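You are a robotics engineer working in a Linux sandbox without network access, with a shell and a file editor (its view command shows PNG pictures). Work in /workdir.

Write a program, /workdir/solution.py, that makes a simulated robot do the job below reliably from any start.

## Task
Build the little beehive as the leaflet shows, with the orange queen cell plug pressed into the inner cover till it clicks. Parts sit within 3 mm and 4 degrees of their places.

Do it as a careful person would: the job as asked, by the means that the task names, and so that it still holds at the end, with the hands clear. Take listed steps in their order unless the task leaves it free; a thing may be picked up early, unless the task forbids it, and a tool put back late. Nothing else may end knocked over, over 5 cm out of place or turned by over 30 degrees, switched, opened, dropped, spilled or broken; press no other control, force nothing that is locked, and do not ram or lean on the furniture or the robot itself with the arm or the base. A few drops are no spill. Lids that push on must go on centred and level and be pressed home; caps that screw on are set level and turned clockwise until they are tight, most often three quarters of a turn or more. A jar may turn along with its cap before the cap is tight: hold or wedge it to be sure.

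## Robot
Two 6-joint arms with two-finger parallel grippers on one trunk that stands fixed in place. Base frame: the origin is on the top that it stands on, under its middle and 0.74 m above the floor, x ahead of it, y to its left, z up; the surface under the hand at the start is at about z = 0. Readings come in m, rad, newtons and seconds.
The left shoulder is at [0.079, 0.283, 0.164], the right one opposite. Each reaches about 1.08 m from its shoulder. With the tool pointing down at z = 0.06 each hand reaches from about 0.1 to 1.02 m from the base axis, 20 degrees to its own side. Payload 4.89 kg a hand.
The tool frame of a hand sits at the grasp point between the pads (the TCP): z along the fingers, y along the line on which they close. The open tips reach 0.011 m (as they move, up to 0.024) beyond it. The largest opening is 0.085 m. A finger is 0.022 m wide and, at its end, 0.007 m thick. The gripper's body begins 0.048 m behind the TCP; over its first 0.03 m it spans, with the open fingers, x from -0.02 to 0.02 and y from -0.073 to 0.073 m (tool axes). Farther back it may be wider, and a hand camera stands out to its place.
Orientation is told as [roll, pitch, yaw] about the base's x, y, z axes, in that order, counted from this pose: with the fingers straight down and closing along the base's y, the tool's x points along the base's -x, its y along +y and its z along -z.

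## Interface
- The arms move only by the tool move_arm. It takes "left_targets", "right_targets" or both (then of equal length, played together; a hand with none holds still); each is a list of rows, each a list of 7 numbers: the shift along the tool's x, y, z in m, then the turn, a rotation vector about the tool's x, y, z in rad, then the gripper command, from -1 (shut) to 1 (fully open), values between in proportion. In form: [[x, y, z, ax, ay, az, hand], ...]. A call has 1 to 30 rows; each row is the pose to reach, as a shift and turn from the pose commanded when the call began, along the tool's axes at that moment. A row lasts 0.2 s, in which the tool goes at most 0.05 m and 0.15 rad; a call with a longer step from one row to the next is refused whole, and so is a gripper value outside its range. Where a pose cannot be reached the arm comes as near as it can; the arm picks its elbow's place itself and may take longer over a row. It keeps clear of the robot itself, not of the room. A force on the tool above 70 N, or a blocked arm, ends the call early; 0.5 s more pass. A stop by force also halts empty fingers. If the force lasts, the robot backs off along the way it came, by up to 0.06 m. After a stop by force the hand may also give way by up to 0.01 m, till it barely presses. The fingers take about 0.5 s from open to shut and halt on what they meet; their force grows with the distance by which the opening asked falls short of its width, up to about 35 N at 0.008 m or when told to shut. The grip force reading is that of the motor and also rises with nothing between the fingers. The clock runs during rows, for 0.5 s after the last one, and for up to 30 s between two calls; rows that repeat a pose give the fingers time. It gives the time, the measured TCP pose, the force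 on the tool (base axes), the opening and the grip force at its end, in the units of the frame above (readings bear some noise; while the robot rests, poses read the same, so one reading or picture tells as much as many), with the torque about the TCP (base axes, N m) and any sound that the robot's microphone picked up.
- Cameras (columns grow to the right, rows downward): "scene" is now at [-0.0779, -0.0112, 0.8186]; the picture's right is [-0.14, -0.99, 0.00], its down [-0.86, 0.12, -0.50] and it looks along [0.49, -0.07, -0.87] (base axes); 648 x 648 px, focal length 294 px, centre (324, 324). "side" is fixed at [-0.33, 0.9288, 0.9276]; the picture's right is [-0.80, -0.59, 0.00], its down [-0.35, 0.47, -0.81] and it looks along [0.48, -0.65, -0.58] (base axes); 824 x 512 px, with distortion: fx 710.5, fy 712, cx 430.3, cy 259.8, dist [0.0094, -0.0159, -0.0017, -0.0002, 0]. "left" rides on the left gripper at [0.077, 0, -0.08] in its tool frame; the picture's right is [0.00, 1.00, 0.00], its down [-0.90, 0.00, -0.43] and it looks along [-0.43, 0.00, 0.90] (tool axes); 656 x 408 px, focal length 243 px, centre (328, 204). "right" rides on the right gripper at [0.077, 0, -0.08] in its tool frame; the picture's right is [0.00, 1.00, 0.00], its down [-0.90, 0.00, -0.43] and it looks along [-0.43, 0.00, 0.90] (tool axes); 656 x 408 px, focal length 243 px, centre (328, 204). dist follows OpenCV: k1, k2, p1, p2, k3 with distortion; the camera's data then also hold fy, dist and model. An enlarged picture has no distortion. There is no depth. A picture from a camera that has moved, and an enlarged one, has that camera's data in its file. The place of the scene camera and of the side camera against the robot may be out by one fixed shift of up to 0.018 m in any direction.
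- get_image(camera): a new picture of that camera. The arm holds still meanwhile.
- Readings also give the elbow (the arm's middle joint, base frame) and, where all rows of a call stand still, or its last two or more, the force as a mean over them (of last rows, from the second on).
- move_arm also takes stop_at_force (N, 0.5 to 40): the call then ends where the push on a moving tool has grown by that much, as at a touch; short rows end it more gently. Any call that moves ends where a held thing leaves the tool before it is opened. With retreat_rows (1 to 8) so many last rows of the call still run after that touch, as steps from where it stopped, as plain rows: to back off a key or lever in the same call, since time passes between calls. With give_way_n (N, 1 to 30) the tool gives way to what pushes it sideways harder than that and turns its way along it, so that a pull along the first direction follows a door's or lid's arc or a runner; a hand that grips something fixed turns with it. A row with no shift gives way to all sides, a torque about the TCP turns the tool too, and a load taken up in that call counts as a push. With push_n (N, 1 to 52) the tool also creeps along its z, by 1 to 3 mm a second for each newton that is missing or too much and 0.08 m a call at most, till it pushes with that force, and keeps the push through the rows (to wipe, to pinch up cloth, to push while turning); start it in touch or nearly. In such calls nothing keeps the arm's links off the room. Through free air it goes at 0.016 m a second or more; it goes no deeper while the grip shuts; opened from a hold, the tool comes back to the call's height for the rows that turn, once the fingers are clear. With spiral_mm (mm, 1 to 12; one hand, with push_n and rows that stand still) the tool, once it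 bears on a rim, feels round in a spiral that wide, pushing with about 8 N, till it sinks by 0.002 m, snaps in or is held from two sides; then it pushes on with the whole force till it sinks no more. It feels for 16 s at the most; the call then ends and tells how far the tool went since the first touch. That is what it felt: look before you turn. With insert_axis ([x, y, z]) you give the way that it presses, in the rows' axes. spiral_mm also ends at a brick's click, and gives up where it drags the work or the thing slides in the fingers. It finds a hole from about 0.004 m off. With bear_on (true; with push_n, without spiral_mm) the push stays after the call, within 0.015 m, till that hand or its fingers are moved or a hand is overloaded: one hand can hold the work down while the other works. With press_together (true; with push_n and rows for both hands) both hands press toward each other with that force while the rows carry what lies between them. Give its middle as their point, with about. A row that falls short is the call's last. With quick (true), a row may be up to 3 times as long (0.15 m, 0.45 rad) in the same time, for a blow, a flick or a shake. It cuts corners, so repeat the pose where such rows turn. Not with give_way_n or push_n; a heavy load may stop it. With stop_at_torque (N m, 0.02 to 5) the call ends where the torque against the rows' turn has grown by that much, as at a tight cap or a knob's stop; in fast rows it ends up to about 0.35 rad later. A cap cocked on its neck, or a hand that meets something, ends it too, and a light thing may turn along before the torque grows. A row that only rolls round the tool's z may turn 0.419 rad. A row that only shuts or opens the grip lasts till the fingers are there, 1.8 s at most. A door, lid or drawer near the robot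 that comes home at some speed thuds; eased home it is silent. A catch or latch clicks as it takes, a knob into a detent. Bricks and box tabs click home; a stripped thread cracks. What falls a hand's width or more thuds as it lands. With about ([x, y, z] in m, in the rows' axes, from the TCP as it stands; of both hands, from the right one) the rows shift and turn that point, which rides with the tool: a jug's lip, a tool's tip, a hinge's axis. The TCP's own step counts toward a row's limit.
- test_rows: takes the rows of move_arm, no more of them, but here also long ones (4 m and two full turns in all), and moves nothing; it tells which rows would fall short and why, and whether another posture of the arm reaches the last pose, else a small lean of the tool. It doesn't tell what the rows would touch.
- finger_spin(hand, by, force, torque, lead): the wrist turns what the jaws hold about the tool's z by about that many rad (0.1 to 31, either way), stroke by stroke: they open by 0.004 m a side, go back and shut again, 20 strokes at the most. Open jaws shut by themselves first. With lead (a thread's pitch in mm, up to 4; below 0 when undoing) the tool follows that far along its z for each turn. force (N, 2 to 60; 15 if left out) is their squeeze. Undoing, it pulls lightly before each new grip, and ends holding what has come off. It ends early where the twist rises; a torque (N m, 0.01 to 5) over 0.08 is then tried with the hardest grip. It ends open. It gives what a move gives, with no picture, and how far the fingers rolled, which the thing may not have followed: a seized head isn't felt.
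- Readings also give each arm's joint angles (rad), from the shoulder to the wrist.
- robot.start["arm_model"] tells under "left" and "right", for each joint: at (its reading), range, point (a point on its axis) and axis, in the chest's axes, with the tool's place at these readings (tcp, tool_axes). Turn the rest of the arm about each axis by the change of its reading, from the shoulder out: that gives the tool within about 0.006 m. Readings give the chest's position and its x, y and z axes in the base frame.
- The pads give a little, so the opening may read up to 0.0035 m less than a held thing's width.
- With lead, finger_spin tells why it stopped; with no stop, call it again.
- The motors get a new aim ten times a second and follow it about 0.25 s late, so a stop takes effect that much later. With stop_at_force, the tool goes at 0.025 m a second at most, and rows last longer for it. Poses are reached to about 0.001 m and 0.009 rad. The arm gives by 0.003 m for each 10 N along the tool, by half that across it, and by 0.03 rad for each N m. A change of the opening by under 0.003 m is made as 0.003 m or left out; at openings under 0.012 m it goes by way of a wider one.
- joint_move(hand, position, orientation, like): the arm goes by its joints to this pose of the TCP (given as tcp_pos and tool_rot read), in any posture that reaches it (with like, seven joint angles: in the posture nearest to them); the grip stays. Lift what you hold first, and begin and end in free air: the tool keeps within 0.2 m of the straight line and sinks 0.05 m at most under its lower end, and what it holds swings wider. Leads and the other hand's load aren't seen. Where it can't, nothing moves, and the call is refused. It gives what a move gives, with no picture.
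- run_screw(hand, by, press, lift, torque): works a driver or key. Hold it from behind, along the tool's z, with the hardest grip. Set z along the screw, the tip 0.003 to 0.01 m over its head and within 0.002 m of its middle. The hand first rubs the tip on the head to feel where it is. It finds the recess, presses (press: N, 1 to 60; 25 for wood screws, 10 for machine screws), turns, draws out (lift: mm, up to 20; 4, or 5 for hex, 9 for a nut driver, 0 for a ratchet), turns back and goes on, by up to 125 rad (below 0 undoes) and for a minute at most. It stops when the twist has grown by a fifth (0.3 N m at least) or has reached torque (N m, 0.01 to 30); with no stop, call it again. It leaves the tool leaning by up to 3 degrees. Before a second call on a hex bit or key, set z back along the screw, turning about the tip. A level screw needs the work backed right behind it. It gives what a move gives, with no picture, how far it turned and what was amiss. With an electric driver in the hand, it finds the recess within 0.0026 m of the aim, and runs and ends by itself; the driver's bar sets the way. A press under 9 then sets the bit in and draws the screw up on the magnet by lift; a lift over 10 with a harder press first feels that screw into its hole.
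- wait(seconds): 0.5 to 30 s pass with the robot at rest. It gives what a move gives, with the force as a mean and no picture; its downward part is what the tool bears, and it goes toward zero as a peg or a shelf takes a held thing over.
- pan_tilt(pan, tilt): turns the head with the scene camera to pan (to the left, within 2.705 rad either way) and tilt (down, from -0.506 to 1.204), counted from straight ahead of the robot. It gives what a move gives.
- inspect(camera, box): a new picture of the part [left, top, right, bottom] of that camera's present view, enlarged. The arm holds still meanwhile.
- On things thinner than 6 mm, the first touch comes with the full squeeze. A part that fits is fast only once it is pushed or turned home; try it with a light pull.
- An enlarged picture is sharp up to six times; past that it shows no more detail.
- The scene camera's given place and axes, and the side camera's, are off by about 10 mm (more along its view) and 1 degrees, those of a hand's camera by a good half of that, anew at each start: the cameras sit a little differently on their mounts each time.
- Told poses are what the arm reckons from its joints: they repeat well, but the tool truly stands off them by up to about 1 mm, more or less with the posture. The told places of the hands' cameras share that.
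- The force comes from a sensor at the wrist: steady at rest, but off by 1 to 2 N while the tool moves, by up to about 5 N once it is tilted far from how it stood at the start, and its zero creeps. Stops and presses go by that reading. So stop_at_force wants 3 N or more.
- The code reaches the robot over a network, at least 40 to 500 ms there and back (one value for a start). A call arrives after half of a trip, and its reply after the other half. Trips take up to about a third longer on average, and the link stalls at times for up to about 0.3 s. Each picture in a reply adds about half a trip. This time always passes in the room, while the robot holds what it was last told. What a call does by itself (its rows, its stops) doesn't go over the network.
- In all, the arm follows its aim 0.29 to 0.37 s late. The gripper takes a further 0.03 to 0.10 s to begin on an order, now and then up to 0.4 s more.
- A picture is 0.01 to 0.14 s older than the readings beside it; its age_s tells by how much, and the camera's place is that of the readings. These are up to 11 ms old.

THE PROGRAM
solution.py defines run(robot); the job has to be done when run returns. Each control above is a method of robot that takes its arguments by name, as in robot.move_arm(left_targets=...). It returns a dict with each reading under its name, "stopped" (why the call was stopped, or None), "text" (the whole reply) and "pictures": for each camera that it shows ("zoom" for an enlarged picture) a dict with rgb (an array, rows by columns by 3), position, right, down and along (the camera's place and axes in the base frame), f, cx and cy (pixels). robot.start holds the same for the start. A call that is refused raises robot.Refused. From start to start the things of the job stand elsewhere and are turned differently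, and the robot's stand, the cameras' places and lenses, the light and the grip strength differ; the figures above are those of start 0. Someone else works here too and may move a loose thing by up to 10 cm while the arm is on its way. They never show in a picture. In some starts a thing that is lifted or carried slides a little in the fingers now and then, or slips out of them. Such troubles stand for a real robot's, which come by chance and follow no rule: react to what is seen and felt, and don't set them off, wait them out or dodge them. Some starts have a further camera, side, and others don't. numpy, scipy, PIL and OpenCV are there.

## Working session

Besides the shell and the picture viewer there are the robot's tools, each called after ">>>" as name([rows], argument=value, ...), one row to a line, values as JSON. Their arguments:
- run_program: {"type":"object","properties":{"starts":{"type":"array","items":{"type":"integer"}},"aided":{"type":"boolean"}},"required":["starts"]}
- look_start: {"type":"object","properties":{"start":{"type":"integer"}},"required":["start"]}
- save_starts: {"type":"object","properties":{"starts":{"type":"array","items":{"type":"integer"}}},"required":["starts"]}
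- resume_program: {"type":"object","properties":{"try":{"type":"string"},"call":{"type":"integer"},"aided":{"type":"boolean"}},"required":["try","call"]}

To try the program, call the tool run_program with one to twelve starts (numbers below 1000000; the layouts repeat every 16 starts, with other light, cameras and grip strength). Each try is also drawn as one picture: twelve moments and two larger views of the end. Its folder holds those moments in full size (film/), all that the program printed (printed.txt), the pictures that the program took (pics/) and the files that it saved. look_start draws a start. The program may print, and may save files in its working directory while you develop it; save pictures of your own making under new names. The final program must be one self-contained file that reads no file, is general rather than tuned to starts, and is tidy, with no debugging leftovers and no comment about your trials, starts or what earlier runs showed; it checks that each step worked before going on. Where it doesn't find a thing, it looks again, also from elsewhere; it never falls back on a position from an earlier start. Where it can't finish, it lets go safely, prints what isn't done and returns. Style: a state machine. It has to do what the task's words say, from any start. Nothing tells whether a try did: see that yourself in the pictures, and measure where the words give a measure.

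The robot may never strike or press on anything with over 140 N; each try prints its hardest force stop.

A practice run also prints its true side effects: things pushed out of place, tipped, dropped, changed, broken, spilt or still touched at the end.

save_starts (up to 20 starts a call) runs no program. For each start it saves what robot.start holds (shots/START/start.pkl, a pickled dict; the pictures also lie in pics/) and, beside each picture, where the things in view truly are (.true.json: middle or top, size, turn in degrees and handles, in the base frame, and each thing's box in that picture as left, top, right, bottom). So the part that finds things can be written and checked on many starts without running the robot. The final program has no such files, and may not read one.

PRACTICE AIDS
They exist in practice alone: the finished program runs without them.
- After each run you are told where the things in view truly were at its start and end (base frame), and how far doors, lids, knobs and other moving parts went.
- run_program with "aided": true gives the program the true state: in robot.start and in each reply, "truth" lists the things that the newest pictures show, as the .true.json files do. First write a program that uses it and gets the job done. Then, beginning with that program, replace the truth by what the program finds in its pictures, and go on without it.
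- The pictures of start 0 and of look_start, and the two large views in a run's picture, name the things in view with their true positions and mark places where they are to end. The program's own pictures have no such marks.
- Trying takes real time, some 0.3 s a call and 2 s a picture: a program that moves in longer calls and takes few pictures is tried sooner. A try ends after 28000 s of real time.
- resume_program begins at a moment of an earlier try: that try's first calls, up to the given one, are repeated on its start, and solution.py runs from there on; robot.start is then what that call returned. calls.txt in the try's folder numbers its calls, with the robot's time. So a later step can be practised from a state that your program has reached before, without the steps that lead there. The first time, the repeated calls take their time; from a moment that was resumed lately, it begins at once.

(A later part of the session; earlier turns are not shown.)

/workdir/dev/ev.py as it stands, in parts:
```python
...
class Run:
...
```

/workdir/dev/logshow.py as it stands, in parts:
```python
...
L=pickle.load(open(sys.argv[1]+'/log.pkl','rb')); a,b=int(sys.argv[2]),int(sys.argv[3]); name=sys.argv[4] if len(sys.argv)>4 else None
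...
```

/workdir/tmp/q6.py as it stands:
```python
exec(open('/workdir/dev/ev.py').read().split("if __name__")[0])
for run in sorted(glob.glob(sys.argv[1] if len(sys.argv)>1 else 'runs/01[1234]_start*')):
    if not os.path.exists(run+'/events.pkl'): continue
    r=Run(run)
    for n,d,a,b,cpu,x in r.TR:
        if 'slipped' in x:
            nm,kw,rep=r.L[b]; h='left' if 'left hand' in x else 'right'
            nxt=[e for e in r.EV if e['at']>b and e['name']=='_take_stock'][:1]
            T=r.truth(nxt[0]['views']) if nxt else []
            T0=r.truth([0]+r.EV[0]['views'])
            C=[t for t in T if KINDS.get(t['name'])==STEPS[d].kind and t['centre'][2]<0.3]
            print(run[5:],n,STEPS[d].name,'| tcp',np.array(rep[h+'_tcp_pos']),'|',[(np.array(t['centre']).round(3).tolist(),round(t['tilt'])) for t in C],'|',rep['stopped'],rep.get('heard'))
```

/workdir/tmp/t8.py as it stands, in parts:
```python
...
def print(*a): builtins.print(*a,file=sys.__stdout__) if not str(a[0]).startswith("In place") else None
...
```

>>> run_program(starts=[140,141,142,143,144,145,146,147,148,149,150,151], aided=true)

```text
start 140: the program ran to its end; ended at 804 s after 475 calls; force stops 0; side effects: none; picture: runs/015_start140/film.png
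truly, at the start (base frame, m): hive floor middle [0.371, -0.127, 0.068], turned -81.0 degrees; blue side board middle [0.146, 0.084, 0.069], turned -53.0 degrees; blue side board middle [0.181, 0.111, 0.069], turned -53.0 degrees; yellow entrance board middle [0.216, 0.137, 0.069], turned -53.0 degrees; white vent board middle [0.251, 0.164, 0.069], turned -53.0 degrees; wax frame middle [0.244, -0.301, 0.058], turned -96.0 degrees; wax frame middle [0.239, -0.347, 0.058], turned -96.0 degrees; wax frame middle [0.234, -0.392, 0.058], turned -96.0 degrees; fondant feeder middle [0.175, -0.566, 0.05], turned 115.0 degrees; inner cover middle [0.429, 0.224, 0.014], turned 93.0 degrees; hive roof middle [0.449, -0.538, 0.034], turned 177.0 degrees; queen cell plug middle [0.053, -0.199, 0.008], turned -95.0 degrees; beehive leaflet middle [0.648, 0.039, 0.133], turned -89.0 degrees; hand brush middle [0.69, -0.57, 0.039], turned -82.0 degrees; frame rack middle [0.239, -0.347, 0.011], turned -96.0 degrees
truly, at the end (base frame, m): hive floor middle [0.371, -0.128, 0.068], turned -81.0 degrees; blue side board middle [0.4, -0.221, 0.075], turned 9.0 degrees; blue side board middle [0.372, -0.03, 0.075], turned 9.0 degrees; yellow entrance board middle [0.32, -0.136, 0.075], turned 99.0 degrees; white vent board middle [0.452, -0.115, 0.075], turned -81.0 degrees; wax frame middle [0.377, -0.066, 0.076], turned -81.0 degrees; wax frame middle [0.383, -0.105, 0.076], turned -81.0 degrees; wax frame middle [0.389, -0.145, 0.076], turned -81.0 degrees; fondant feeder middle [0.395, -0.185, 0.076], turned 99.0 degrees; inner cover middle [0.386, -0.125, 0.144], turned -81.0 degrees; hive roof middle [0.387, -0.125, 0.154], turned -81.0 degrees; queen cell plug middle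 [0.38, -0.085, 0.133], turned 111.0 degrees
Setback: the entrance board has slipped out of the left hand
Setback: the plug has slipped out of the right hand
Setback: the roof has slipped out of the right hand
The hive is built.
calls 475 cpu 91

start 141: the program ran to its end; ended at 836 s after 470 calls; force stops 0; side effects: hive frame is still touched; picture: runs/015_start141/film.png
truly, at the start (base frame, m): hive floor middle [0.42, 0.015, 0.068], turned -101.0 degrees; blue side board middle [0.138, 0.259, 0.069], turned -77.0 degrees; blue side board middle [0.181, 0.269, 0.069], turned -77.0 degrees; yellow entrance board middle [0.221, 0.279, 0.069], turned -77.0 degrees; white vent board middle [0.259, 0.287, 0.069], turned -77.0 degrees; wax frame middle [0.201, -0.131, 0.058], turned -83.0 degrees; wax frame middle [0.206, -0.177, 0.058], turned -83.0 degrees; wax frame middle [0.212, -0.223, 0.058], turned -83.0 degrees; fondant feeder middle [0.247, -0.437, 0.05], turned -166.0 degrees; inner cover middle [0.438, 0.288, 0.014], turned -81.0 degrees; hive roof middle [0.438, -0.272, 0.034], turned -78.0 degrees; queen cell plug middle [0.15, -0.301, 0.008], turned -110.0 degrees; board rack middle [0.194, 0.272, 0.013], turned -77.0 degrees; hand brush middle [0.69, -0.42, 0.039], turned -82.0 degrees; cell block middle [0.176, -0.03, 0.017], turned -90.0 degrees; beehive leaflet middle [0.656, 0.279, 0.133], turned -90.0 degrees
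truly, at the end (base frame, m): hive floor middle [0.42, 0.015, 0.068], turned -101.0 degrees; blue side board middle [0.452, 0.108, 0.075], turned -10.0 degrees; blue side board middle [0.416, -0.083, 0.075], turned -11.0 degrees; yellow entrance board middle [0.368, 0.024, 0.075], turned -101.0 degrees; white vent board middle [0.501, 0.0, 0.075], turned -101.0 degrees; wax frame middle [0.414, -0.02, 0.383], turned 23.0 degrees; wax frame middle [0.427, -0.024, 0.061], turned -19.0 degrees; wax frame middle [0.445, 0.071, 0.076], turned 79.0 degrees; fondant feeder middle [0.247, -0.437, 0.05], turned -166.0 degrees; inner cover middle [0.438, 0.288, 0.014], turned -81.0 degrees; hive roof middle [0.438, -0.272, 0.034], turned -78.0 degrees; queen cell plug middle [0.148, -0.3, 0.008], turned -149.0 degrees
the frame is not where it was
solution.py:787: RuntimeWarning: overflow encountered in multiply
  match = (maps[-2, cells] * (x * x - y * y) + maps[-1, cells] * 2 * x * y) / (x * x + y * y + 1e-12)
solution.py:787: RuntimeWarning: invalid value encountered in subtract
  match = (maps[-2, cells] * (x * x - y * y) + maps[-1, cells] * 2 * x * y) / (x * x + y * y + 1e-12)
solution.py:787: RuntimeWarning: invalid value encountered in multiply
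  match = (maps[-2, cells] * (x * x - y * y) + maps[-1, cells] * 2 * x * y) / (x * x + y * y + 1e-12)
solution.py:770: RuntimeWarning: overflow encountered in multiply
  eyes = -(axes * origins).sum(axis=1)
solution.py:773: RuntimeWarning: invalid value encountered in matmul
  return eyes @ np.float32(normals.T) - np.float32((points * normals).sum(axis=1))
solution.py:784: RuntimeWarning: overflow encountered in multiply
  x = places[:, 1] * tangents[:, 2] - places[:, 2] * tangents[:, 1]
solution.py:784: RuntimeWarning: invalid value encountered in subtract
  x = places[:, 1] * tangents[:, 2] - places[:, 2] * tangents[:, 1]
solution.py:785: RuntimeWarning: overflow encountered in multiply
  y = places[:, 2] * tangents[:, 0] - places[:, 0] * tangents[:, 2]
solution.py:785: RuntimeWarning: invalid value encountered in subtract
  y = places[:, 2] * tangents[:, 0] - places[:, 0] * tangents[:, 2]
  return umr_sum(a, axis, dtype, out, keepdims, initial, where)
885, in best_fit
    adjust([(fit, views, pivot, spread)], (0.005, 0.003, 0.002), others)
    ~~~~~~^^^^^^^^^^^^^^^^^^^^^^^^^^^^^^^^^^^^^^^^^^^^^^^^^^^^^^^^^^^^^^
  File "solution.py", line 683, in adjust
    strayed = [twist(inverse(prior @ pivot) @ thing.where @ pivot)
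               ~~~~~^^^^^^^^^^^^^^^^^^^^^^^^^^^^^^^^^^^^^^^^^^^^^^
  File "solution.py", line 57, in twist
    return np.r_[matrix[:3, 3], Rotation.from_matrix(matrix[:3, :3]).as_rotvec()]
                                ~~~~~~~~~~~~~~~~~~~~^^^^^^^^^^^^^^^^
  File "scipy/spatial/transform/_rotation.pyx", line 1143, in scipy.spatial.transform._rotation.Rotation.from_matrix
ValueError: Non-positive determinant (left-handed or null coordinate frame) in rotation matrix 0: [[ 1.57357545e+20  4.44287616e+19 -5.08812385e+19]
 [ 4.44287616e+19  1.25441391e+19 -1.43659536e+19]
 [-5.08812385e+19 -1.43659536e+19  1.64524052e+19]].

calls 470 cpu 204

start 142: the program ran to its end; ended at 691 s after 421 calls; force stops 0; side effects: none; picture: runs/015_start142/film.png
truly, at the start (base frame, m): hive floor middle [0.45, -0.002, 0.068], turned -162.0 degrees; blue side board middle [0.122, 0.156, 0.069], turned -110.0 degrees; blue side board middle [0.164, 0.141, 0.069], turned -110.0 degrees; yellow entrance board middle [0.205, 0.126, 0.069], turned -110.0 degrees; white vent board middle [0.246, 0.111, 0.069], turned -110.0 degrees; wax frame middle [0.323, -0.201, 0.058], turned -106.0 degrees; wax frame middle [0.31, -0.245, 0.058], turned -106.0 degrees; wax frame middle [0.298, -0.289, 0.058], turned -106.0 degrees; fondant feeder middle [0.279, -0.493, 0.05], turned -12.0 degrees; inner cover middle [0.479, 0.279, 0.014], turned -86.0 degrees; hive roof middle [0.549, -0.323, 0.034], turned -109.0 degrees; queen cell plug middle [0.149, -0.2, 0.008], turned -173.0 degrees; beehive leaflet middle [0.721, 0.271, 0.133], turned -91.0 degrees; frame rack middle [0.31, -0.245, 0.011], turned -106.0 degrees; cell block middle [0.226, -0.03, 0.017],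 turned -90.0 degrees; hand brush middle [0.74, -0.42, 0.039], turned -82.0 degrees
truly, at the end (base frame, m): hive floor middle [0.45, -0.002, 0.068], turned -162.0 degrees; blue side board middle [0.363, -0.045, 0.075], turned -72.0 degrees; blue side board middle [0.546, 0.014, 0.075], turned -72.0 degrees; yellow entrance board middle [0.434, 0.048, 0.075], turned 18.0 degrees; white vent board middle [0.475, -0.079, 0.075], turned 18.0 degrees; wax frame middle [0.474, -0.01, 0.076], turned 18.0 degrees; wax frame middle [0.512, 0.002, 0.076], turned 18.0 degrees; wax frame middle [0.436, -0.022, 0.076], turned 18.0 degrees; fondant feeder middle [0.398, -0.035, 0.076], turned -162.0 degrees; inner cover middle [0.455, -0.015, 0.144], turned -162.0 degrees; hive roof middle [0.455, -0.016, 0.154], turned -163.0 degrees; queen cell plug middle [0.493, -0.003, 0.133], turned 167.0 degrees
Setback: the frame has slipped out of the right hand
Setback: the plug has slipped out of the right hand
Setback: the roof has slipped out of the right hand
The hive is built.
calls 421 cpu 77

start 143: the program ran to its end; ended at 823 s after 469 calls; force stops 0; side effects: none; picture: runs/015_start143/film.png
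truly, at the start (base frame, m): hive floor middle [0.457, -0.106, 0.068], turned 104.0 degrees; blue side board middle [0.187, 0.16, 0.069], turned -74.0 degrees; blue side board middle [0.229, 0.173, 0.069], turned -74.0 degrees; yellow entrance board middle [0.272, 0.185, 0.069], turned -74.0 degrees; white vent board middle [0.314, 0.198, 0.069], turned -74.0 degrees; wax frame middle [0.305, -0.314, 0.058], turned -98.0 degrees; wax frame middle [0.298, -0.36, 0.058], turned -98.0 degrees; wax frame middle [0.292, -0.405, 0.058], turned -98.0 degrees; fondant feeder middle [0.204, -0.57, 0.05], turned 61.0 degrees; inner cover middle [0.485, 0.247, 0.014], turned 96.0 degrees; hive roof middle [0.533, -0.494, 0.034], turned -176.0 degrees; queen cell plug middle [0.119, -0.201, 0.008], turned -101.0 degrees; beehive leaflet middle [0.725, 0.162, 0.133], turned -90.0 degrees; hand brush middle [0.74, -0.52, 0.039], turned -82.0 degrees
truly, at the end (base frame, m): hive floor middle [0.457, -0.106, 0.068], turned 104.0 degrees; blue side board middle [0.419, -0.016, 0.075], turned 14.0 degrees; blue side board middle [0.465, -0.204, 0.075], turned 14.0 degrees; yellow entrance board middle [0.507, -0.094, 0.075], turned -76.0 degrees; white vent board middle [0.377, -0.126, 0.075], turned -76.0 degrees; wax frame middle [0.456, -0.168, 0.076], turned -76.0 degrees; wax frame middle [0.447, -0.129, 0.076], turned -77.0 degrees; wax frame middle [0.437, -0.09, 0.076], turned -76.0 degrees; fondant feeder middle [0.427, -0.051, 0.076], turned 104.0 degrees; inner cover middle [0.442, -0.11, 0.144], turned 104.0 degrees; hive roof middle [0.442, -0.109, 0.154], turned 104.0 degrees; queen cell plug middle [0.452, -0.149, 0.133], turned -31.0 degrees
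Setback: the frame has slipped out of the right hand
Setback: the cover has slipped out of the left hand
Setback: the fingers did not close on the roof
Setback: the roof has slipped out of the right hand
The hive is built.
calls 469 cpu 91

start 144: the program ran to its end; ended at 792 s after 453 calls; force stops 0; side effects: none; picture: runs/015_start144/film.png
truly, at the start (base frame, m): hive floor middle [0.403, 0.01, 0.068], turned 85.0 degrees; blue side board middle [0.204, 0.277, 0.069], turned -104.0 degrees; blue side board middle [0.247, 0.266, 0.069], turned -104.0 degrees; yellow entrance board middle [0.289, 0.256, 0.069], turned -104.0 degrees; white vent board middle [0.332, 0.245, 0.069], turned -104.0 degrees; wax frame middle [0.172, -0.138, 0.058], turned -111.0 degrees; wax frame middle [0.156, -0.181, 0.058], turned -111.0 degrees; wax frame middle [0.139, -0.224, 0.058], turned -111.0 degrees; fondant feeder middle [0.264, -0.376, 0.05], turned -128.0 degrees; inner cover middle [0.502, 0.266, 0.014], turned -91.0 degrees; hive roof middle [0.528, -0.237, 0.034], turned -174.0 degrees; queen cell plug middle [0.559, -0.102, 0.008], turned -126.0 degrees; beehive leaflet middle [0.708, 0.29, 0.133], turned -89.0 degrees
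truly, at the end (base frame, m): hive floor middle [0.403, 0.01, 0.068], turned 85.0 degrees; blue side board middle [0.395, 0.108, 0.075], turned -5.0 degrees; blue side board middle [0.38, -0.085, 0.075], turned 175.0 degrees; yellow entrance board middle [0.455, 0.006, 0.075], turned 85.0 degrees; white vent board middle [0.322, 0.017, 0.075], turned 85.0 degrees; wax frame middle [0.388, -0.009, 0.076], turned -95.0 degrees; wax frame middle [0.384, -0.049, 0.076], turned -95.0 degrees; wax frame middle [0.39, 0.03, 0.076], turned -95.0 degrees; fondant feeder middle [0.393, 0.071, 0.076], turned -95.0 degrees; inner cover middle [0.388, 0.01, 0.144], turned 85.0 degrees; hive roof middle [0.388, 0.012, 0.154], turned -94.0 degrees; queen cell plug middle [0.385, -0.03, 0.133], turned -24.0 degrees
Setback: the vent board has slipped out of the left hand
Setback: the frame has slipped out of the right hand
Setback: the cover has slipped out of the left hand
The hive is built.
calls 453 cpu 90

start 145: the program ran to its end; ended at 754 s after 427 calls; force stops 0; side effects: none; picture: runs/015_start145/film.png
truly, at the start (base frame, m): hive floor middle [0.418, 0.192, 0.068], turned -106.0 degrees; blue side board middle [0.233, 0.495, 0.069], turned -100.0 degrees; blue side board middle [0.276, 0.487, 0.069], turned -100.0 degrees; yellow entrance board middle [0.319, 0.479, 0.069], turned -100.0 degrees; white vent board middle [0.362, 0.471, 0.069], turned -100.0 degrees; wax frame middle [0.176, 0.022, 0.058], turned -82.0 degrees; wax frame middle [0.183, -0.023, 0.058], turned -82.0 degrees; wax frame middle [0.189, -0.069, 0.058], turned -82.0 degrees; fondant feeder middle [0.395, -0.224, 0.05], turned 29.0 degrees; inner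 cover middle [0.495, 0.456, 0.014], turned -89.0 degrees; hive roof middle [0.567, -0.122, 0.034], turned 84.0 degrees; queen cell plug middle [0.111, 0.175, 0.008], turned -99.0 degrees; beehive leaflet middle [0.707, 0.495, 0.133], turned -85.0 degrees; cell block middle [0.226, 0.17, 0.017], turned -90.0 degrees; frame rack middle [0.183, -0.023, 0.011], turned -82.0 degrees; board rack middle [0.298, 0.483, 0.013], turned -100.0 degrees
truly, at the end (base frame, m): hive floor middle [0.418, 0.192, 0.068], turned -106.0 degrees; blue side board middle [0.405, 0.094, 0.075], turned -16.0 degrees; blue side board middle [0.459, 0.281, 0.075], turned 164.0 degrees; yellow entrance board middle [0.368, 0.207, 0.075], turned -106.0 degrees; white vent board middle [0.497, 0.17, 0.075], turned -106.0 degrees; wax frame middle [0.438, 0.208, 0.076], turned -106.0 degrees; wax frame middle [0.45, 0.246, 0.076], turned -106.0 degrees; wax frame middle [0.427, 0.17, 0.076], turned -106.0 degrees; fondant feeder middle [0.416, 0.131, 0.076], turned 74.0 degrees; inner cover middle [0.432, 0.188, 0.144], turned -106.0 degrees; hive roof middle [0.432, 0.189, 0.154], turned 74.0 degrees; queen cell plug middle [0.443, 0.227, 0.133], turned 47.0 degrees
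Setback: the vent board has slipped out of the left hand
Setback: the frame has slipped out of the right hand
Setback: the roof has slipped out of the right hand
The hive is built.
calls 427 cpu 87

start 146: the program ran to its end; ended at 772 s after 480 calls; force stops 0; side effects: none; picture: runs/015_start146/film.png
truly, at the start (base frame, m): hive floor middle [0.389, 0.011, 0.068], turned -84.0 degrees; blue side board middle [0.213, 0.293, 0.069], turned -92.0 degrees; blue side board middle [0.257, 0.291, 0.069], turned -92.0 degrees; yellow entrance board middle [0.301, 0.289, 0.069], turned -92.0 degrees; white vent board middle [0.345, 0.287, 0.069], turned -92.0 degrees; wax frame middle [0.214, -0.199, 0.058], turned -96.0 degrees; wax frame middle [0.208, -0.244, 0.058], turned -96.0 degrees; wax frame middle [0.203, -0.29, 0.058], turned -96.0 degrees; fondant feeder middle [0.197, -0.42, 0.05], turned 167.0 degrees; inner cover middle [0.494, 0.328, 0.014], turned -97.0 degrees; hive roof middle [0.536, -0.285, 0.034], turned -109.0 degrees; queen cell plug middle [0.223, 0.108, 0.008], turned 127.0 degrees; beehive leaflet middle [0.701, 0.299, 0.133], turned -90.0 degrees; cell block middle [0.226, -0.03, 0.017], turned -90.0 degrees; hand brush middle [0.74, -0.42, 0.039], turned -82.0 degrees; frame rack middle [0.208, -0.244, 0.011], turned -96.0 degrees
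truly, at the end (base frame, m): hive floor middle [0.389, 0.012, 0.068], turned -84.0 degrees; blue side board middle [0.415, -0.083, 0.075], turned 6.0 degrees; blue side board middle [0.394, 0.11, 0.075], turned -174.0 degrees; yellow entrance board middle [0.337, 0.006, 0.075], turned 96.0 degrees; white vent board middle [0.47, 0.021, 0.075], turned 96.0 degrees; wax frame middle [0.398, 0.073, 0.076], turned -84.0 degrees; wax frame middle [0.402, 0.033, 0.076], turned -83.0 degrees; wax frame middle [0.407, -0.007, 0.076], turned 97.0 degrees; fondant feeder middle [0.398, -0.158, 0.015], turned -89.0 degrees; inner cover middle [0.494, 0.328, 0.014], turned -97.0 degrees; hive roof middle [0.537, -0.287, 0.034], turned -109.0 degrees; queen cell plug middle [0.223, 0.108, 0.008], turned 127.0 degrees
Setback: the vent board has slipped out of the left hand
Setback: the frame has slipped out of the right hand
Setback: the feeder has slipped out of the right hand
Setback: the fingers met something on their way to the fondant feeder
Setback: the fingers met something on their way to the fondant feeder
Setback: the fingers met something on their way to the fondant feeder
Setback: the fingers met something on their way to the fondant feeder
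Setback: the fingers met something on their way to the fondant feeder
Setback: the fingers met something on their way to the fondant feeder
Setback: the fingers met something on their way to the fondant feeder
Not done: fondant feeder, inner cover, queen cell plug, roof
calls 480 cpu 98

start 147: the program ran to its end; ended at 255 s after 144 calls; force stops 0; side effects: none; picture: runs/015_start147/film.png
truly, at the start (base frame, m): hive floor middle [0.425, -0.006, 0.068], turned -90.0 degrees; blue side board middle [0.175, 0.299, 0.069], turned -108.0 degrees; blue side board middle [0.216, 0.286, 0.069], turned -108.0 degrees; yellow entrance board middle [0.258, 0.272, 0.069], turned -108.0 degrees; white vent board middle [0.3, 0.258, 0.069], turned -108.0 degrees; wax frame middle [0.239, -0.201, 0.058], turned -110.0 degrees; wax frame middle [0.223, -0.245, 0.058], turned -110.0 degrees; wax frame middle [0.207, -0.288, 0.058], turned -110.0 degrees; fondant feeder middle [0.401, -0.334, 0.05], turned 20.0 degrees; inner cover middle [0.464, 0.293, 0.014], turned 73.0 degrees; hive roof middle [0.586, -0.287, 0.034], turned -89.0 degrees; queen cell plug middle [0.251, 0.038, 0.008], turned -68.0 degrees; beehive leaflet middle [0.702, 0.285, 0.133], turned -89.0 degrees; board rack middle [0.237, 0.279, 0.013], turned -108.0 degrees; cell block middle [0.226, -0.03, 0.017], turned -90.0 degrees
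truly, at the end (base frame, m): hive floor middle [0.425, -0.006, 0.068], turned -90.0 degrees; blue side board middle [0.175, 0.299, 0.069], turned -108.0 degrees; blue side board middle [0.216, 0.286, 0.069], turned -108.0 degrees; yellow entrance board middle [0.258, 0.272, 0.069], turned -108.0 degrees; white vent board middle [0.399, 0.17, 0.017], turned 163.0 degrees; wax frame middle [0.239, -0.201, 0.058], turned -110.0 degrees; wax frame middle [0.223, -0.245, 0.058], turned -110.0 degrees; wax frame middle [0.207, -0.288, 0.058], turned -110.0 degrees; fondant feeder middle [0.401, -0.334, 0.05], turned 20.0 degrees; inner cover middle [0.464, 0.293, 0.014], turned 73.0 degrees; hive roof middle [0.586, -0.287, 0.034], turned -89.0 degrees; queen cell plug middle [0.251, 0.038, 0.008], turned -68.0 degrees
Setback: the vent board has slipped out of the left hand
Setback: no hand can take the white vent board as it lies
Setback: no hand can take the white vent board as it lies
Setback: no hand can take the white vent board as it lies
Setback: no hand can take the white vent board as it lies
Setback: no hand can take the white vent board as it lies
Setback: no hand can take the white vent board as it lies
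Setback: no hand can take the white vent board as it lies
Not done: white vent board, left blue side board, right blue side board, yellow entrance board, first wax frame, second wax frame, third wax frame, fondant feeder, inner cover, queen cell plug, roof
calls 144 cpu 59

start 148: the program ran to its end; ended at 985 s after 574 calls; force stops 0; side effects: none; picture: runs/015_start148/film.png
truly, at the start (base frame, m): hive floor middle [0.406, 0.01, 0.068], turned -85.0 degrees; blue side board middle [0.148, 0.231, 0.069], turned -75.0 degrees; blue side board middle [0.19, 0.243, 0.069], turned -75.0 degrees; yellow entrance board middle [0.226, 0.253, 0.069], turned -75.0 degrees; white vent board middle [0.267, 0.265, 0.069], turned -75.0 degrees; wax frame middle [0.311, -0.166, 0.058], turned -113.0 degrees; wax frame middle [0.294, -0.209, 0.058], turned -113.0 degrees; wax frame middle [0.276, -0.251, 0.058], turned -113.0 degrees; fondant feeder middle [0.285, -0.445, 0.05], turned -167.0 degrees; inner cover middle [0.412, 0.324, 0.014], turned -82.0 degrees; hive roof middle [0.569, -0.273, 0.034], turned -101.0 degrees; queen cell plug middle [0.189, 0.083, 0.008], turned -149.0 degrees; board rack middle [0.204, 0.246, 0.013], turned -75.0 degrees; hand brush middle [0.74, -0.42, 0.039], turned -82.0 degrees; cell block middle [0.226, -0.03, 0.017], turned -90.0 degrees; beehive leaflet middle [0.71, 0.346, 0.133], turned -94.0 degrees
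truly, at the end (base frame, m): hive floor middle [0.406, 0.01, 0.068], turned -85.0 degrees; blue side board middle [0.413, 0.108, 0.075], turned 5.0 degrees; blue side board middle [0.43, -0.086, 0.075], turned 5.0 degrees; yellow entrance board middle [0.355, 0.006, 0.075], turned -85.0 degrees; white vent board middle [0.489, 0.018, 0.075], turned -85.0 degrees; wax frame middle [0.424, -0.008, 0.076], turned -85.0 degrees; wax frame middle [0.416, 0.072, 0.076], turned -85.0 degrees; wax frame middle [0.422, 0.033, 0.076], turned -85.0 degrees; fondant feeder middle [0.427, -0.048, 0.076], turned 95.0 degrees; inner cover middle [0.421, 0.011, 0.144], turned -85.0 degrees; hive roof middle [0.423, 0.01, 0.154], turned -85.0 degrees; queen cell plug middle [0.417, 0.051, 0.133], turned 40.0 degrees
Setback: the vent board has slipped out of the left hand
Setback: the fingers met something on their way to the third wax frame
Setback: the feeder has slipped out of the right hand
Setback: the cover has slipped out of the left hand
Setback: the fingers did not close on the roof
The hive is built.
calls 574 cpu 148

start 149: the program ran to its end; ended at 668 s after 404 calls; force stops 0; side effects: none; picture: runs/015_start149/film.png
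truly, at the start (base frame, m): hive floor middle [0.401, 0.017, 0.068], turned 97.0 degrees; blue side board middle [0.167, 0.237, 0.069], turned -67.0 degrees; blue side board middle [0.2, 0.251, 0.069], turned -67.0 degrees; yellow entrance board middle [0.241, 0.268, 0.069], turned -67.0 degrees; white vent board middle [0.281, 0.286, 0.069], turned -67.0 degrees; wax frame middle [0.213, -0.191, 0.058], turned -86.0 degrees; wax frame middle [0.216, -0.237, 0.058], turned -86.0 degrees; wax frame middle [0.219, -0.283, 0.058], turned -86.0 degrees; fondant feeder middle [0.349, -0.402, 0.05], turned -64.0 degrees; inner cover middle [0.455, 0.283, 0.014], turned -103.0 degrees; hive roof middle [0.554, -0.281, 0.034], turned -79.0 degrees; queen cell plug middle [0.117, 0.059, 0.008], turned 30.0 degrees; board rack middle [0.221, 0.26, 0.013], turned -67.0 degrees; beehive leaflet middle [0.706, 0.251, 0.133], turned -91.0 degrees; cell block middle [0.226, -0.03, 0.017], turned -90.0 degrees; frame rack middle [0.216, -0.237, 0.011], turned -86.0 degrees
truly, at the end (base frame, m): hive floor middle [0.401, 0.017, 0.068], turned 97.0 degrees; blue side board middle [0.375, 0.112, 0.075], turned 7.0 degrees; blue side board middle [0.398, -0.082, 0.075], turned 7.0 degrees; yellow entrance board middle [0.452, 0.023, 0.075], turned -83.0 degrees; white vent board middle [0.32, 0.007, 0.075], turned -83.0 degrees; wax frame middle [0.389, -0.005, 0.076], turned -83.0 degrees; wax frame middle [0.393, -0.045, 0.076], turned -83.0 degrees; wax frame middle [0.384, 0.034, 0.076], turned -83.0 degrees; fondant feeder middle [0.379, 0.074, 0.076], turned -83.0 degrees; inner cover middle [0.386, 0.015, 0.144], turned 97.0 degrees; hive roof middle [0.554, -0.281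, 0.034], turned -79.0 degrees; queen cell plug middle [0.07, 0.028, 0.008], turned 34.0 degrees
Setback: the vent board has slipped out of the left hand
Setback: the plug has slipped out of the right hand
Setback: no hand can take the queen cell plug as it lies
Setback: no hand can take the queen cell plug as it lies
Setback: no hand can take the queen cell plug as it lies
Setback: no hand can take the queen cell plug as it lies
Setback: no hand can take the queen cell plug as it lies
Setback: no hand can take the queen cell plug as it lies
Setback: no hand can take the queen cell plug as it lies
Not done: queen cell plug, roof
calls 404 cpu 81

start 150: the program ran to its end; ended at 786 s after 477 calls; force stops 0; side effects: hive front was dropped, not set down; hive roof was dropped, not set down; hive back was dropped, not set down; picture: runs/015_start150/film.png
truly, at the start (base frame, m): hive floor middle [0.444, -0.094, 0.068], turned 115.0 degrees; blue side board middle [0.203, 0.199, 0.069], turned -92.0 degrees; blue side board middle [0.247, 0.197, 0.069], turned -92.0 degrees; yellow entrance board middle [0.291, 0.195, 0.069], turned -92.0 degrees; white vent board middle [0.335, 0.193, 0.069], turned -92.0 degrees; wax frame middle [0.284, -0.282, 0.058], turned -84.0 degrees; wax frame middle [0.289, -0.328, 0.058], turned -84.0 degrees; wax frame middle [0.294, -0.374, 0.058], turned -84.0 degrees; fondant feeder middle [0.314, -0.519, 0.05], turned 61.0 degrees; inner cover middle [0.487, 0.229, 0.014], turned -97.0 degrees; hive roof middle [0.553, -0.491, 0.034], turned -97.0 degrees; queen cell plug middle [0.165, -0.252, 0.008], turned -110.0 degrees; beehive leaflet middle [0.703, 0.175, 0.133], turned -91.0 degrees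; hand brush middle [0.74, -0.52, 0.039], turned -82.0 degrees; frame rack middle [0.289, -0.328, 0.011], turned -84.0 degrees; board rack middle [0.269, 0.196, 0.013], turned -92.0 degrees
truly, at the end (base frame, m): hive floor middle [0.444, -0.094, 0.068], turned 115.0 degrees; blue side board middle [0.391, -0.011, 0.075], turned 25.0 degrees; blue side board middle [0.471, -0.189, 0.075], turned 25.0 degrees; yellow entrance board middle [0.491, -0.072, 0.075], turned -66.0 degrees; white vent board middle [0.37, -0.128, 0.075], turned 115.0 degrees; wax frame middle [0.455, -0.155, 0.076], turned -66.0 degrees; wax frame middle [0.438, -0.118, 0.076], turned -65.0 degrees; wax frame middle [0.421, -0.082, 0.076], turned -66.0 degrees; fondant feeder middle [0.405, -0.046, 0.076], turned 114.0 degrees; inner cover middle [0.43, -0.1, 0.144], turned 115.0 degrees; hive roof middle [0.43, -0.1, 0.154], turned 115.0 degrees; queen cell plug middle [0.447, -0.137, 0.133], turned 4.0 degrees
Setback: the vent board has slipped out of the left hand
Setback: the entrance board has slipped out of the left hand
Setback: the roof has slipped out of the right hand
The hive is built.
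calls 477 cpu 91

start 151: the program ran to its end; ended at 820 s after 490 calls; force stops 0; side effects: none; picture: runs/015_start151/film.png
truly, at the start (base frame, m): hive floor middle [0.438, -0.132, 0.068], turned -92.0 degrees; blue side board middle [0.193, 0.097, 0.069], turned -91.0 degrees; blue side board middle [0.237, 0.096, 0.069], turned -91.0 degrees; yellow entrance board middle [0.281, 0.095, 0.069], turned -91.0 degrees; white vent board middle [0.325, 0.094, 0.069], turned -91.0 degrees; wax frame middle [0.308, -0.312, 0.058], turned -117.0 degrees; wax frame middle [0.287, -0.353, 0.058], turned -117.0 degrees; wax frame middle [0.267, -0.394, 0.058], turned -117.0 degrees; fondant feeder middle [0.178, -0.535, 0.05], turned -18.0 degrees; inner cover middle [0.468, 0.191, 0.014], turned -91.0 degrees; hive roof middle [0.491, -0.468, 0.034], turned 87.0 degrees; queen cell plug middle [0.229, -0.209, 0.008], turned 157.0 degrees; beehive leaflet middle [0.693, 0.216, 0.133], turned -92.0 degrees; hand brush middle [0.74, -0.52, 0.039], turned -82.0 degrees; frame rack middle [0.287, -0.353, 0.011], turned -117.0 degrees
truly, at the end (base frame, m): hive floor middle [0.438, -0.132, 0.068], turned -92.0 degrees; blue side board middle [0.45, -0.23, 0.075], turned -2.0 degrees; blue side board middle [0.456, -0.036, 0.075], turned -2.0 degrees; yellow entrance board middle [0.385, -0.13, 0.075], turned -92.0 degrees; white vent board middle [0.519, -0.134, 0.075], turned -92.0 degrees; wax frame middle [0.454, -0.072, 0.076], turned -92.0 degrees; wax frame middle [0.454, -0.113, 0.076], turned -92.0 degrees; wax frame middle [0.452, -0.152, 0.076], turned -92.0 degrees; fondant feeder middle [0.451, -0.192, 0.076], turned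 -91.0 degrees; inner cover middle [0.453, -0.132, 0.144], turned -92.0 degrees; hive roof middle [0.454, -0.131, 0.154], turned -92.0 degrees; queen cell plug middle [0.454, -0.092, 0.133], turned 49.0 degrees
Setback: the entrance board has slipped out of the left hand
Setback: the frame has slipped out of the right hand
Setback: the roof has slipped out of the right hand
The hive is built.
calls 490 cpu 98
```

```bash
cd /workdir; export OMP_NUM_THREADS=1; python tmp/q6.py 'runs/015_start*' | cut -d'|' -f1-3 | sed 's/015_start//'; for s in 141 146 143 148; do echo "== $s"; python dev/ev.py runs/015_start$s tr | cut -c1-1500; done
```

```text
140 carry yellow entrance board | tcp [ 0.3  -0.02  0.31] | [([0.277, 0.041, 0.097], 97)] 
140 carry queen cell plug | tcp [ 0.16 -0.12  0.23] | [([0.162, -0.13, 0.008], 75)] 
140 carry roof | tcp [ 0.46 -0.54  0.32] | [([0.459, -0.551, 0.034], 0)] 
141 carry first wax frame | tcp [0.41 0.   0.3 ] | [([0.201, -0.131, 0.058], 0), ([0.206, -0.177, 0.058], 0), ([0.428, 0.013, 0.133], 48)] 
141 carry second wax frame | tcp [ 0.36 -0.05  0.29] | [([0.201, -0.131, 0.058], 0), ([0.424, -0.017, 0.062], 84), ([0.445, 0.071, 0.076], 0)] 
142 lift second wax frame | tcp [ 0.32 -0.2   0.18] | [([0.321, -0.201, 0.058], 0), ([0.512, 0.002, 0.076], 0), ([0.298, -0.289, 0.058], 0)] 
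142 carry queen cell plug | tcp [ 0.21 -0.23  0.22] | [([0.232, -0.287, 0.008], 75)] 
142 carry roof | tcp [ 0.54 -0.22  0.26] | [([0.539, -0.211, 0.041], 3)] 
143 carry third wax frame | tcp [ 0.34 -0.37  0.29] | [([0.456, -0.168, 0.076], 0), ([0.447, -0.129, 0.076], 0), ([0.361, -0.329, 0.022], 90)] 
143 carry inner cover | tcp [0.5  0.13 0.22] | [([0.504, 0.127, 0.018], 2)] 
143 carry roof | tcp [ 0.52 -0.4   0.39] | [([0.524, -0.396, 0.034], 0)] 
144 lift white vent board | tcp [0.33 0.25 0.24] | [([0.33, 0.24, 0.069], 0)] 
144 carry third wax frame | tcp [ 0.23 -0.15  0.31] | [([0.387, -0.009, 0.076], 0), ([0.384, -0.049, 0.076], 0), ([0.349, -0.141, 0.07], 123)] 
144 carry inner cover | tcp [0.49 0.21 0.21] | [([0.495, 0.224, 0.018], 2)] 
145 carry white vent board | tcp [0.49 0.24 0.29] | [([0.494, 0.24, 0.075], 0)] 
145 lift third wax frame | tcp [ 0.19 -0.07  0.24] | [([0.438, 0.207, 0.076], 0), ([0.45, 0.246, 0.076], 0), ([0.215, -0.066, 0.058], 0)] 
145 lift roof | tcp [ 0.57 -0.12  0.24] | [([0.577, -0.124, 0.034], 0)] 
146 lift white vent board | tcp [0.35 0.29 0.22] | [([0.345, 0.287, 0.069], 0)] 
146 carry second wax frame | tcp [ 0.28 -0.19  0.3 ] | [([0.399, 0.073, 0.076], 0), ([0.281, -0.184, 0.05], 0), ([0.203, -0.29, 0.058], 0)] 
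146 carry fondant feeder | tcp [ 0.37 -0.19  0.32] | [([0.398, -0.158, 0.015], 90)] 
147 carry white vent board | tcp [0.38 0.2  0.31] | [([0.399, 0.17, 0.017], 89)] 
148 carry white vent board | tcp [0.29 0.25 0.3 ] | [([0.35, 0.264, 0.016], 90)] 
148 carry fondant feeder | tcp [ 0.34 -0.41  0.3 ] | [([0.242, -0.359, 0.015], 90)] 
148 carry inner cover | tcp [0.45 0.12 0.22] | [([0.445, 0.2, 0.078], 41)] 
149 lift white vent board | tcp [0.28 0.28 0.24] | [([0.282, 0.285, 0.069], 0)] 
149 carry queen cell plug | tcp [0.17 0.01 0.22] | [([0.07, 0.028, 0.008], 75)] 
150 carry white vent board | tcp [0.36 0.14 0.3 ] | [([0.41, 0.124, 0.016], 88)] 
150 carry yellow entrance board | tcp [0.29 0.2  0.28] | [([0.291, 0.195, 0.069], 0)] 
150 carry roof | tcp [ 0.56 -0.37  0.26] | [([0.556, -0.371, 0.034], 0)] 
151 carry yellow entrance board | tcp [0.32 0.04 0.3 ] | [([0.324, 0.018, 0.067], 4)] 
151 carry third wax frame | tcp [ 0.33 -0.37  0.29] | [([0.454, -0.072, 0.076], 0), ([0.454, -0.112, 0.076], 0), ([0.352, -0.308, 0.024], 106)] 
151 carry roof | tcp [ 0.5  -0.4   0.26] | [([0.506, -0.406, 0.034], 0)] 
== 141

[2] choose:110 choose:110<side board left cost 1.6 flaw 0.4 w 8> reach:110(11.3s) grasp:116 lift:120 carry:121 align:122 lower:127 release:129 check:131
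[4] choose:162 choose:162<frame right cost 0.5 flaw 0.2 w 22> reach:162 grasp:170 lift:174 carry:175<!! the frame has slipped out of the right hand> recover:177(13.4s) choose:193(21.6s)<frame left cost -11.8 flaw 0.0 w 22> reach:193 grasp:198 lift:202 carry:203 offer:203(5.3s) take_over:211<frame right cost 4.8 flaw 1.0 w 16> reach:211 grasp:217 carry:223 offer:223(3.7s) take_over:230<frame left cost 1.0 flaw 0.2 w 22> reach:230 grasp:236 carry:242 align:245 lower:250 release:252 check:254
[5] choose:258 choose:258<frame right cost 0.4 flaw 0.0 w 22> reach:258 grasp:265 lift:269 carry:270<!! the frame has slipped out of the right hand> recover:272(20.4s) choose:297(1.6s)<frame right cost 0.4 flaw 0.0 w 22> reach:297 grasp:305 lift:309 carry:310 align:311 lower:316 align:322 lower:327 align:333 lower:338 align:344 lower:349 align:355 carry:359 offer:359(5.6s) take_over:367(2.1s)<frame left cost 4.7 flaw 1.0 w 16> reach:367 take_over:373(2.8s)<frame left cost 5.2 flaw 1.8 w 16> reach:373<!! the frame is not where it was> recover:378(4.6s) carry:386 offer:386(6.5s)<!! the frame is not where it was> recover:393(4.9s) carry:400 offer:400(6.6s)<!! the frame is not where it was> recover:407 carry:414 offer:414(6.3s)<!! the frame is not where it was> recover:422 carry:430 offer:430(5.8s)<!! the frame is not where it was> recover:436 carry:443 offer:443(6.2s)<!! the frame is not where it was> recover:450 carry:458 offer:458(5.7s) take_over:465 offer:465(1.9s)<!! Non-positive determinant (left-handed or null coordinate frame) in rotation matrix 0: [[ 1.57357545e+20  4.44287616e+19 -5.08812385e+19]
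 [ 4.44287616>
== 146

[0] get_bearings:1(25.8s) choose:58<vent board left cost 0.2 flaw 0.0 w 8> reach:58 grasp:66 lift:70<!! the vent board has slipped out of the left hand> recover:72(3.0s) choose:83<vent board left cost 0.2 flaw 0.0 w 8> reach:83 grasp:90 lift:94 carry:95 align:97 lower:102 release:104 check:106
[5] choose:216 choose:216<frame right cost 0.4 flaw 0.0 w 22> reach:216 grasp:223 lift:227 carry:228<!! the frame has slipped out of the right hand> recover:230(2.4s) choose:240<frame right cost 0.4 flaw 0.0 w 22> reach:240 grasp:246 lift:250 carry:251 align:252 lower:257 release:259 check:261
[6] choose:265 choose:265<frame right cost 2.1 flaw 1.1 w 22> reach:265 grasp:270 lift:274 carry:275 align:276 carry:280 offer:280(2.4s) take_over:288<frame left cost 2.6 flaw 0.8 w 22> reach:288 grasp:294 carry:300 align:303 lower:308 release:310 check:312
[7] choose:316 choose:316<feeder right cost 1.4 flaw 0.7 w 22> reach:316 grasp:324 lift:328 carry:329<!! the feeder has slipped out of the right hand> recover:331(4.4s) choose:340<feeder right cost 7.0 flaw 3.0 w 12> reach:340 grasp:346<!! the fingers met something on their way to the fondant feeder> recover:350 choose:359<feeder right cost 8.9 flaw 3.0 w 12> reach:359 grasp:367<!! the fingers met something on their way to the fondant feeder> recover:371 choose:382<feeder left cost 9.3 flaw 3.0 w 12> reach:382 grasp:388<!! the fingers met something on their way to the fondant feeder> recover:392(1.6s) choose:401<feeder left cost 8.6 flaw 3.0 w 12> reach:401 grasp:409<!! the fingers met something on their way to the fondant feeder> recover:413(1.6s) choose:425<feeder right cost 9.2 flaw 3.0 w 12> reach:425(4.3s) grasp:431<!! the fingers met something on their way to the fondant feeder> recover:435(1.6s) choose:445<feeder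 right cost 13.2 flaw 3.0 w 12> reach:445 grasp:453<!! the fingers met something on their way to the fondant feeder> recover:457(1.7s) choose:469<feeder left cost 10.5 flaw 3.0 w 12> reach:469 grasp:475<!! the fingers met something on their way to the fondant feeder> give_up:479
== 143

[6] choose:209 choose:209<frame right cost 0.5 flaw 0.0 w 22> reach:209 grasp:214 lift:218 carry:219<!! the frame has slipped out of the right hand> recover:221(4.1s) choose:232(4.3s)<frame right cost 7.3 flaw 2.9 w 12> reach:232 grasp:238 lift:242 carry:243 offer:243 take_over:251<frame left cost 0.6 flaw 0.0 w 22> reach:251 grasp:257 carry:263 align:266 lower:271 release:273 check:275
[8] choose:304 choose:304<cover left cost 0.2 flaw 0.0 w 22> reach:304 grasp:310 lift:314 carry:315<!! the cover has slipped out of the left hand> recover:317(2.4s) choose:328<cover left cost 0.3 flaw 0.0 w 22> reach:328 grasp:334 lift:338 carry:339 align:340 lower:345 release:346 check:348
[10] press:376 choose:382<roof right cost 0.3 flaw 0.0 w 18> reach:382 grasp:388<!! the fingers did not close on the roof> recover:394(2.0s) choose:406<roof right cost 0.5 flaw 0.0 w 18> reach:406 grasp:415 lift:419 carry:420<!! the roof has slipped out of the right hand> recover:422(1.9s) choose:436<roof right cost 0.5 flaw 0.0 w 18> reach:436 grasp:445 lift:449 carry:450 align:454 lower:459 release:460 check:462
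== 148

[0] get_bearings:1(26.5s) choose:59<vent board left cost 0.5 flaw 0.3 w 8> reach:59 grasp:65 lift:69 carry:70<!! the vent board has slipped out of the left hand> recover:72(7.6s) choose:82(2.6s)<vent board left cost 6.6 flaw 2.9 w 16> reach:82 grasp:88 lift:92 carry:93 offer:93 take_over:100<vent board right cost 0.5 flaw 0.3 w 8> reach:100 grasp:105 carry:111 align:115 lower:120 release:122 check:124
[4] choose:209 choose:209<frame right cost 0.5 flaw 0.2 w 22> reach:209 grasp:215 lift:219 carry:220 align:221 lower:226 release:228 check:230 choose:234(17.8s)<frame left cost -10.7 flaw 0.2 w 22> reach:234 grasp:241 lift:245 carry:246 align:248 lower:253 release:255 check:257
[6] choose:298 choose:298<frame right cost 0.4 flaw 0.0 w 22> reach:298 grasp:303 lift:307 carry:308 align:309 lower:314 align:320 lower:325 release:327 check:329 choose:333(2.9s)<frame right cost -10.9 flaw 0.0 w 22> reach:333 grasp:338<!! the fingers met something on their way to the third wax frame> recover:342(1.6s) choose:352(3.1s)<frame left cost -15.5 flaw 0.0 w 22> reach:352 grasp:358 lift:362 carry:363 align:364 lower:369 release:371 check:373
[7] choose:377 choose:377<feeder right cost 0.8 flaw 0.3 w 22> reach:377 grasp:384 lift:388 carry:389<!! the feeder has slipped out of the right hand> recover:391(3.5s) choose:400<feeder left cost 9.4 flaw 2.6 w 76> reach:400(8.7s) grasp:405 lift:409 carry:410 offer:410 take_over:416<feeder right cost 0.7 flaw 0.3 w 22> reach:416 grasp:422 carry:428 align:431 lower:436 release:438 check:440
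[8] choose:444 choose:444<cover left cost 0.3 flaw 0.0 w 22> reach:444 grasp:449 lift:453 carry:454<!! the cover has slipped out of the left hand> recover:456(4.4s) choose:465<cover left cost 3.8 flaw 0.0 w 22> reach:465 choose:470<cover left cost 0.3 flaw 0.0 w 22> reach:470 grasp:475 lift:479 carry:480 align:481 lower:486 release:487 check:489
[10] press:520 choose:526<roof right cost 0.3 flaw 0.0 w 18> reach:526(4.0s) grasp:532<!! the fingers did not close on the roof> recover:538(1.9s) choose:547<roof right cost 0.5 flaw 0.0 w 18> reach:547 grasp:554 lift:558 carry:559 align:560 lower:565 release:566 check:568
```

```bash
cd /workdir; export OMP_NUM_THREADS=1; cat dev/logshow.py | head -30; python dev/ev.py runs/015_start143 ev 10 10;  python dev/ev.py runs/015_start148 ev 10 10; python - <<'E'
exec(open('/workdir/dev/ev.py').read().split("if __name__")[0])
np.set_printoptions(precision=4)
for s,a,b in((143,388,393),(143,415,418),(148,532,537),(148,554,557)):
    r=Run(f'runs/015_start{s}')
    for i in range(a,b+1):
        n,kw,rep=r.L[i]; print(s,i,n,np.array(rep['right_tcp_pos']),np.array(rep['right_tool_rot']),rep['right_width'],np.array(rep['right_contact_force']),(rep['stopped'] or '')[:60])
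E
```

```text
import pickle,sys,numpy as np
L=pickle.load(open(sys.argv[1]+'/log.pkl','rb')); a,b=int(sys.argv[2]),int(sys.argv[3]); name=sys.argv[4] if len(sys.argv)>4 else None
for i,(n,kw,r) in enumerate(L):
    if not a<=i<=b: continue
    h='left' if 'left_targets' in kw else 'right' if 'right_targets' in kw else kw.get('hand')
    s=f'{i} {n} '
    if h and 'refused' not in r: s+=f"{h} t={r['time_s']} n={len(kw.get(h+'_targets',[]))} {r[h+'_tcp_pos']} rot{r[h+'_tool_rot']} F{r[h+'_contact_force']} w{r[h+'_width']} ff{r[h+'_finger_force']} {(r['stopped'] or '')[:50]} {r.get('heard','')}"
    else: s+=str({k:v for k,v in kw.items() if 'targets' not in k})+r.get('refused','')
    if name: s+=' | '+str([(t['centre'],t['yaw'],t['tilt']) for t in r.get('truth',[]) if name in t['name']])
    print(s)
60 387 roof slr  err [ 0.73 -0.48 -0.26 -0.46  0.23] was [ 0.4 -0.4  0.  -0.5  0.4] e0.90 c0.89 s3.94
62 405 stock sslr cpu 1.0 5
63 414 roof slr  err [ 0.26 -0.49  0.23  0.4   0.25] was [ 1.  -0.7 -0.5  0.2  0.3] e0.93 c0.94 s3.13
65 435 stock sslr cpu 1.0 5
66 444 roof slr  err [ 0.84 -0.72 -0.33 -0.23  0.39] was [ 0.5 -0.5  0.3 -0.3  0.4] e0.89 c0.91 s3.37
67 457 roof slr  err [-0.5  -0.48  0.18 -0.22  0.34] was [-0.4 -0.2  5.3 -0.1  0.3] e0.89 c0.91 s3.55
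70 465 roof slr  err [ 0.45 -0.32 -0.36 -0.21  0.06] was [ 0.5 -0.2 -0.  -0.3  0.2] e0.93 c0.92 s4.24
88 531 roof slr  err [-0.81 -0.38  0.31 -0.04  0.07] was [-0.6 -0.1 -0.7  0.   0.4] e0.72 c0.89 s3.73
90 546 stock sslr cpu 0.9 5
91 553 roof slr  err [-0.45 -0.05  0.16 -0.1   0.45] was [-0.7 -0.3 -0.1  0.   0.5] e0.78 c0.92 s3.72
92 563 roof slr  err [-0.19 -0.26 -0.17 -0.29  0.23] was [ 0.4 -1.3 -0.  -0.   0.3] e0.84 c0.90 s3.05
95 571 roof slr  err [-0.56  0.24 -0.02 -0.11  0.05] was [-0.9  0.4  0.1 -0.3  0.1] e0.79 c0.92 s3.31
143 388 move_arm [ 0.5337 -0.4939  0.1437] [-0.002  0.002  0.059] 0.0384 [-0.1 -0.1  0.4] 
143 389 move_arm [ 0.5339 -0.494   0.1087] [-0.005 -0.005  0.066] 0.0384 [-0.4 -0.2  0.2] 
143 390 move_arm [ 0.5342 -0.4942  0.0739] [-0.002  0.002  0.066] 0.0384 [-0.6  0.1  0.5] 
143 391 move_arm [ 0.5342 -0.4942  0.0738] [-0.002  0.002  0.066] 0.0 [-0.6  0.1  0.4] 
143 392 move_arm [ 0.5342 -0.4942  0.0738] [-0.002  0.002  0.066] 0.0381 [-0.7  0.   0.5] 
143 393 move_arm [ 0.5326 -0.4942  0.1437] [-0.004  0.     0.058] 0.0381 [-0.4 -0.2  0.1] 
143 415 move_arm [ 0.5245 -0.4114  0.1441] [ 0.001  0.002 -3.082] 0.0388 [-0.2  0.3  0.4] 
143 416 move_arm [ 0.5237 -0.4105  0.1092] [ 0.001  0.002 -3.082] 0.0388 [-0.4 -0.1  0.8] 
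143 417 move_arm [ 0.5243 -0.4115  0.0741] [ 0.001  0.    -3.082] 0.0388 [-0.2  0.2  0.3] 
143 418 move_arm [ 0.5243 -0.4114  0.074 ] [ 0.007 -0.002 -3.084] 0.018 [-1.5 -0.6  1. ] 
148 532 move_arm [ 0.5686 -0.2731  0.1444] [-0.002  0.005  1.38 ] 0.0381 [ 0.1 -0.1  0.4] 
148 533 move_arm [ 0.5687 -0.2732  0.1088] [ 0.009 -0.004  1.375] 0.0376 [1.  0.4 0.5] 
148 534 move_arm [ 0.5681 -0.2735  0.0745] [-0.002  0.005  1.375] 0.0376 [ 1.1 -0.2  0.6] 
148 535 move_arm [ 0.5681 -0.2735  0.0744] [-0.002  0.005  1.375] 0.0 [ 0.9 -0.1  0.7] 
148 536 move_arm [ 0.5681 -0.2735  0.0744] [-0.002  0.005  1.375] 0.0381 [1.  0.  0.3] 
148 537 move_arm [ 0.5678 -0.2738  0.1445] [-0.002  0.005  1.375] 0.0381 [ 0.5 -0.1 -0.4] 
148 554 move_arm [ 0.4819 -0.2776  0.1443] [ 0.002  0.009 -1.681] 0.0381 [ 0.5 -0.2  0.3] 
148 555 move_arm [ 0.4827 -0.2775  0.1089] [ 0.     0.007 -1.681] 0.0381 [0.7 0.2 0.5] 
148 556 move_arm [ 0.482  -0.2775  0.0737] [ 0.009  0.007 -1.672] 0.0381 [ 0.7 -0.5  0.5] 
148 557 move_arm [ 0.4822 -0.2775  0.0738] [ 0.009  0.008 -1.674] 0.018 [ 1.6 -0.4  1.2] 
```

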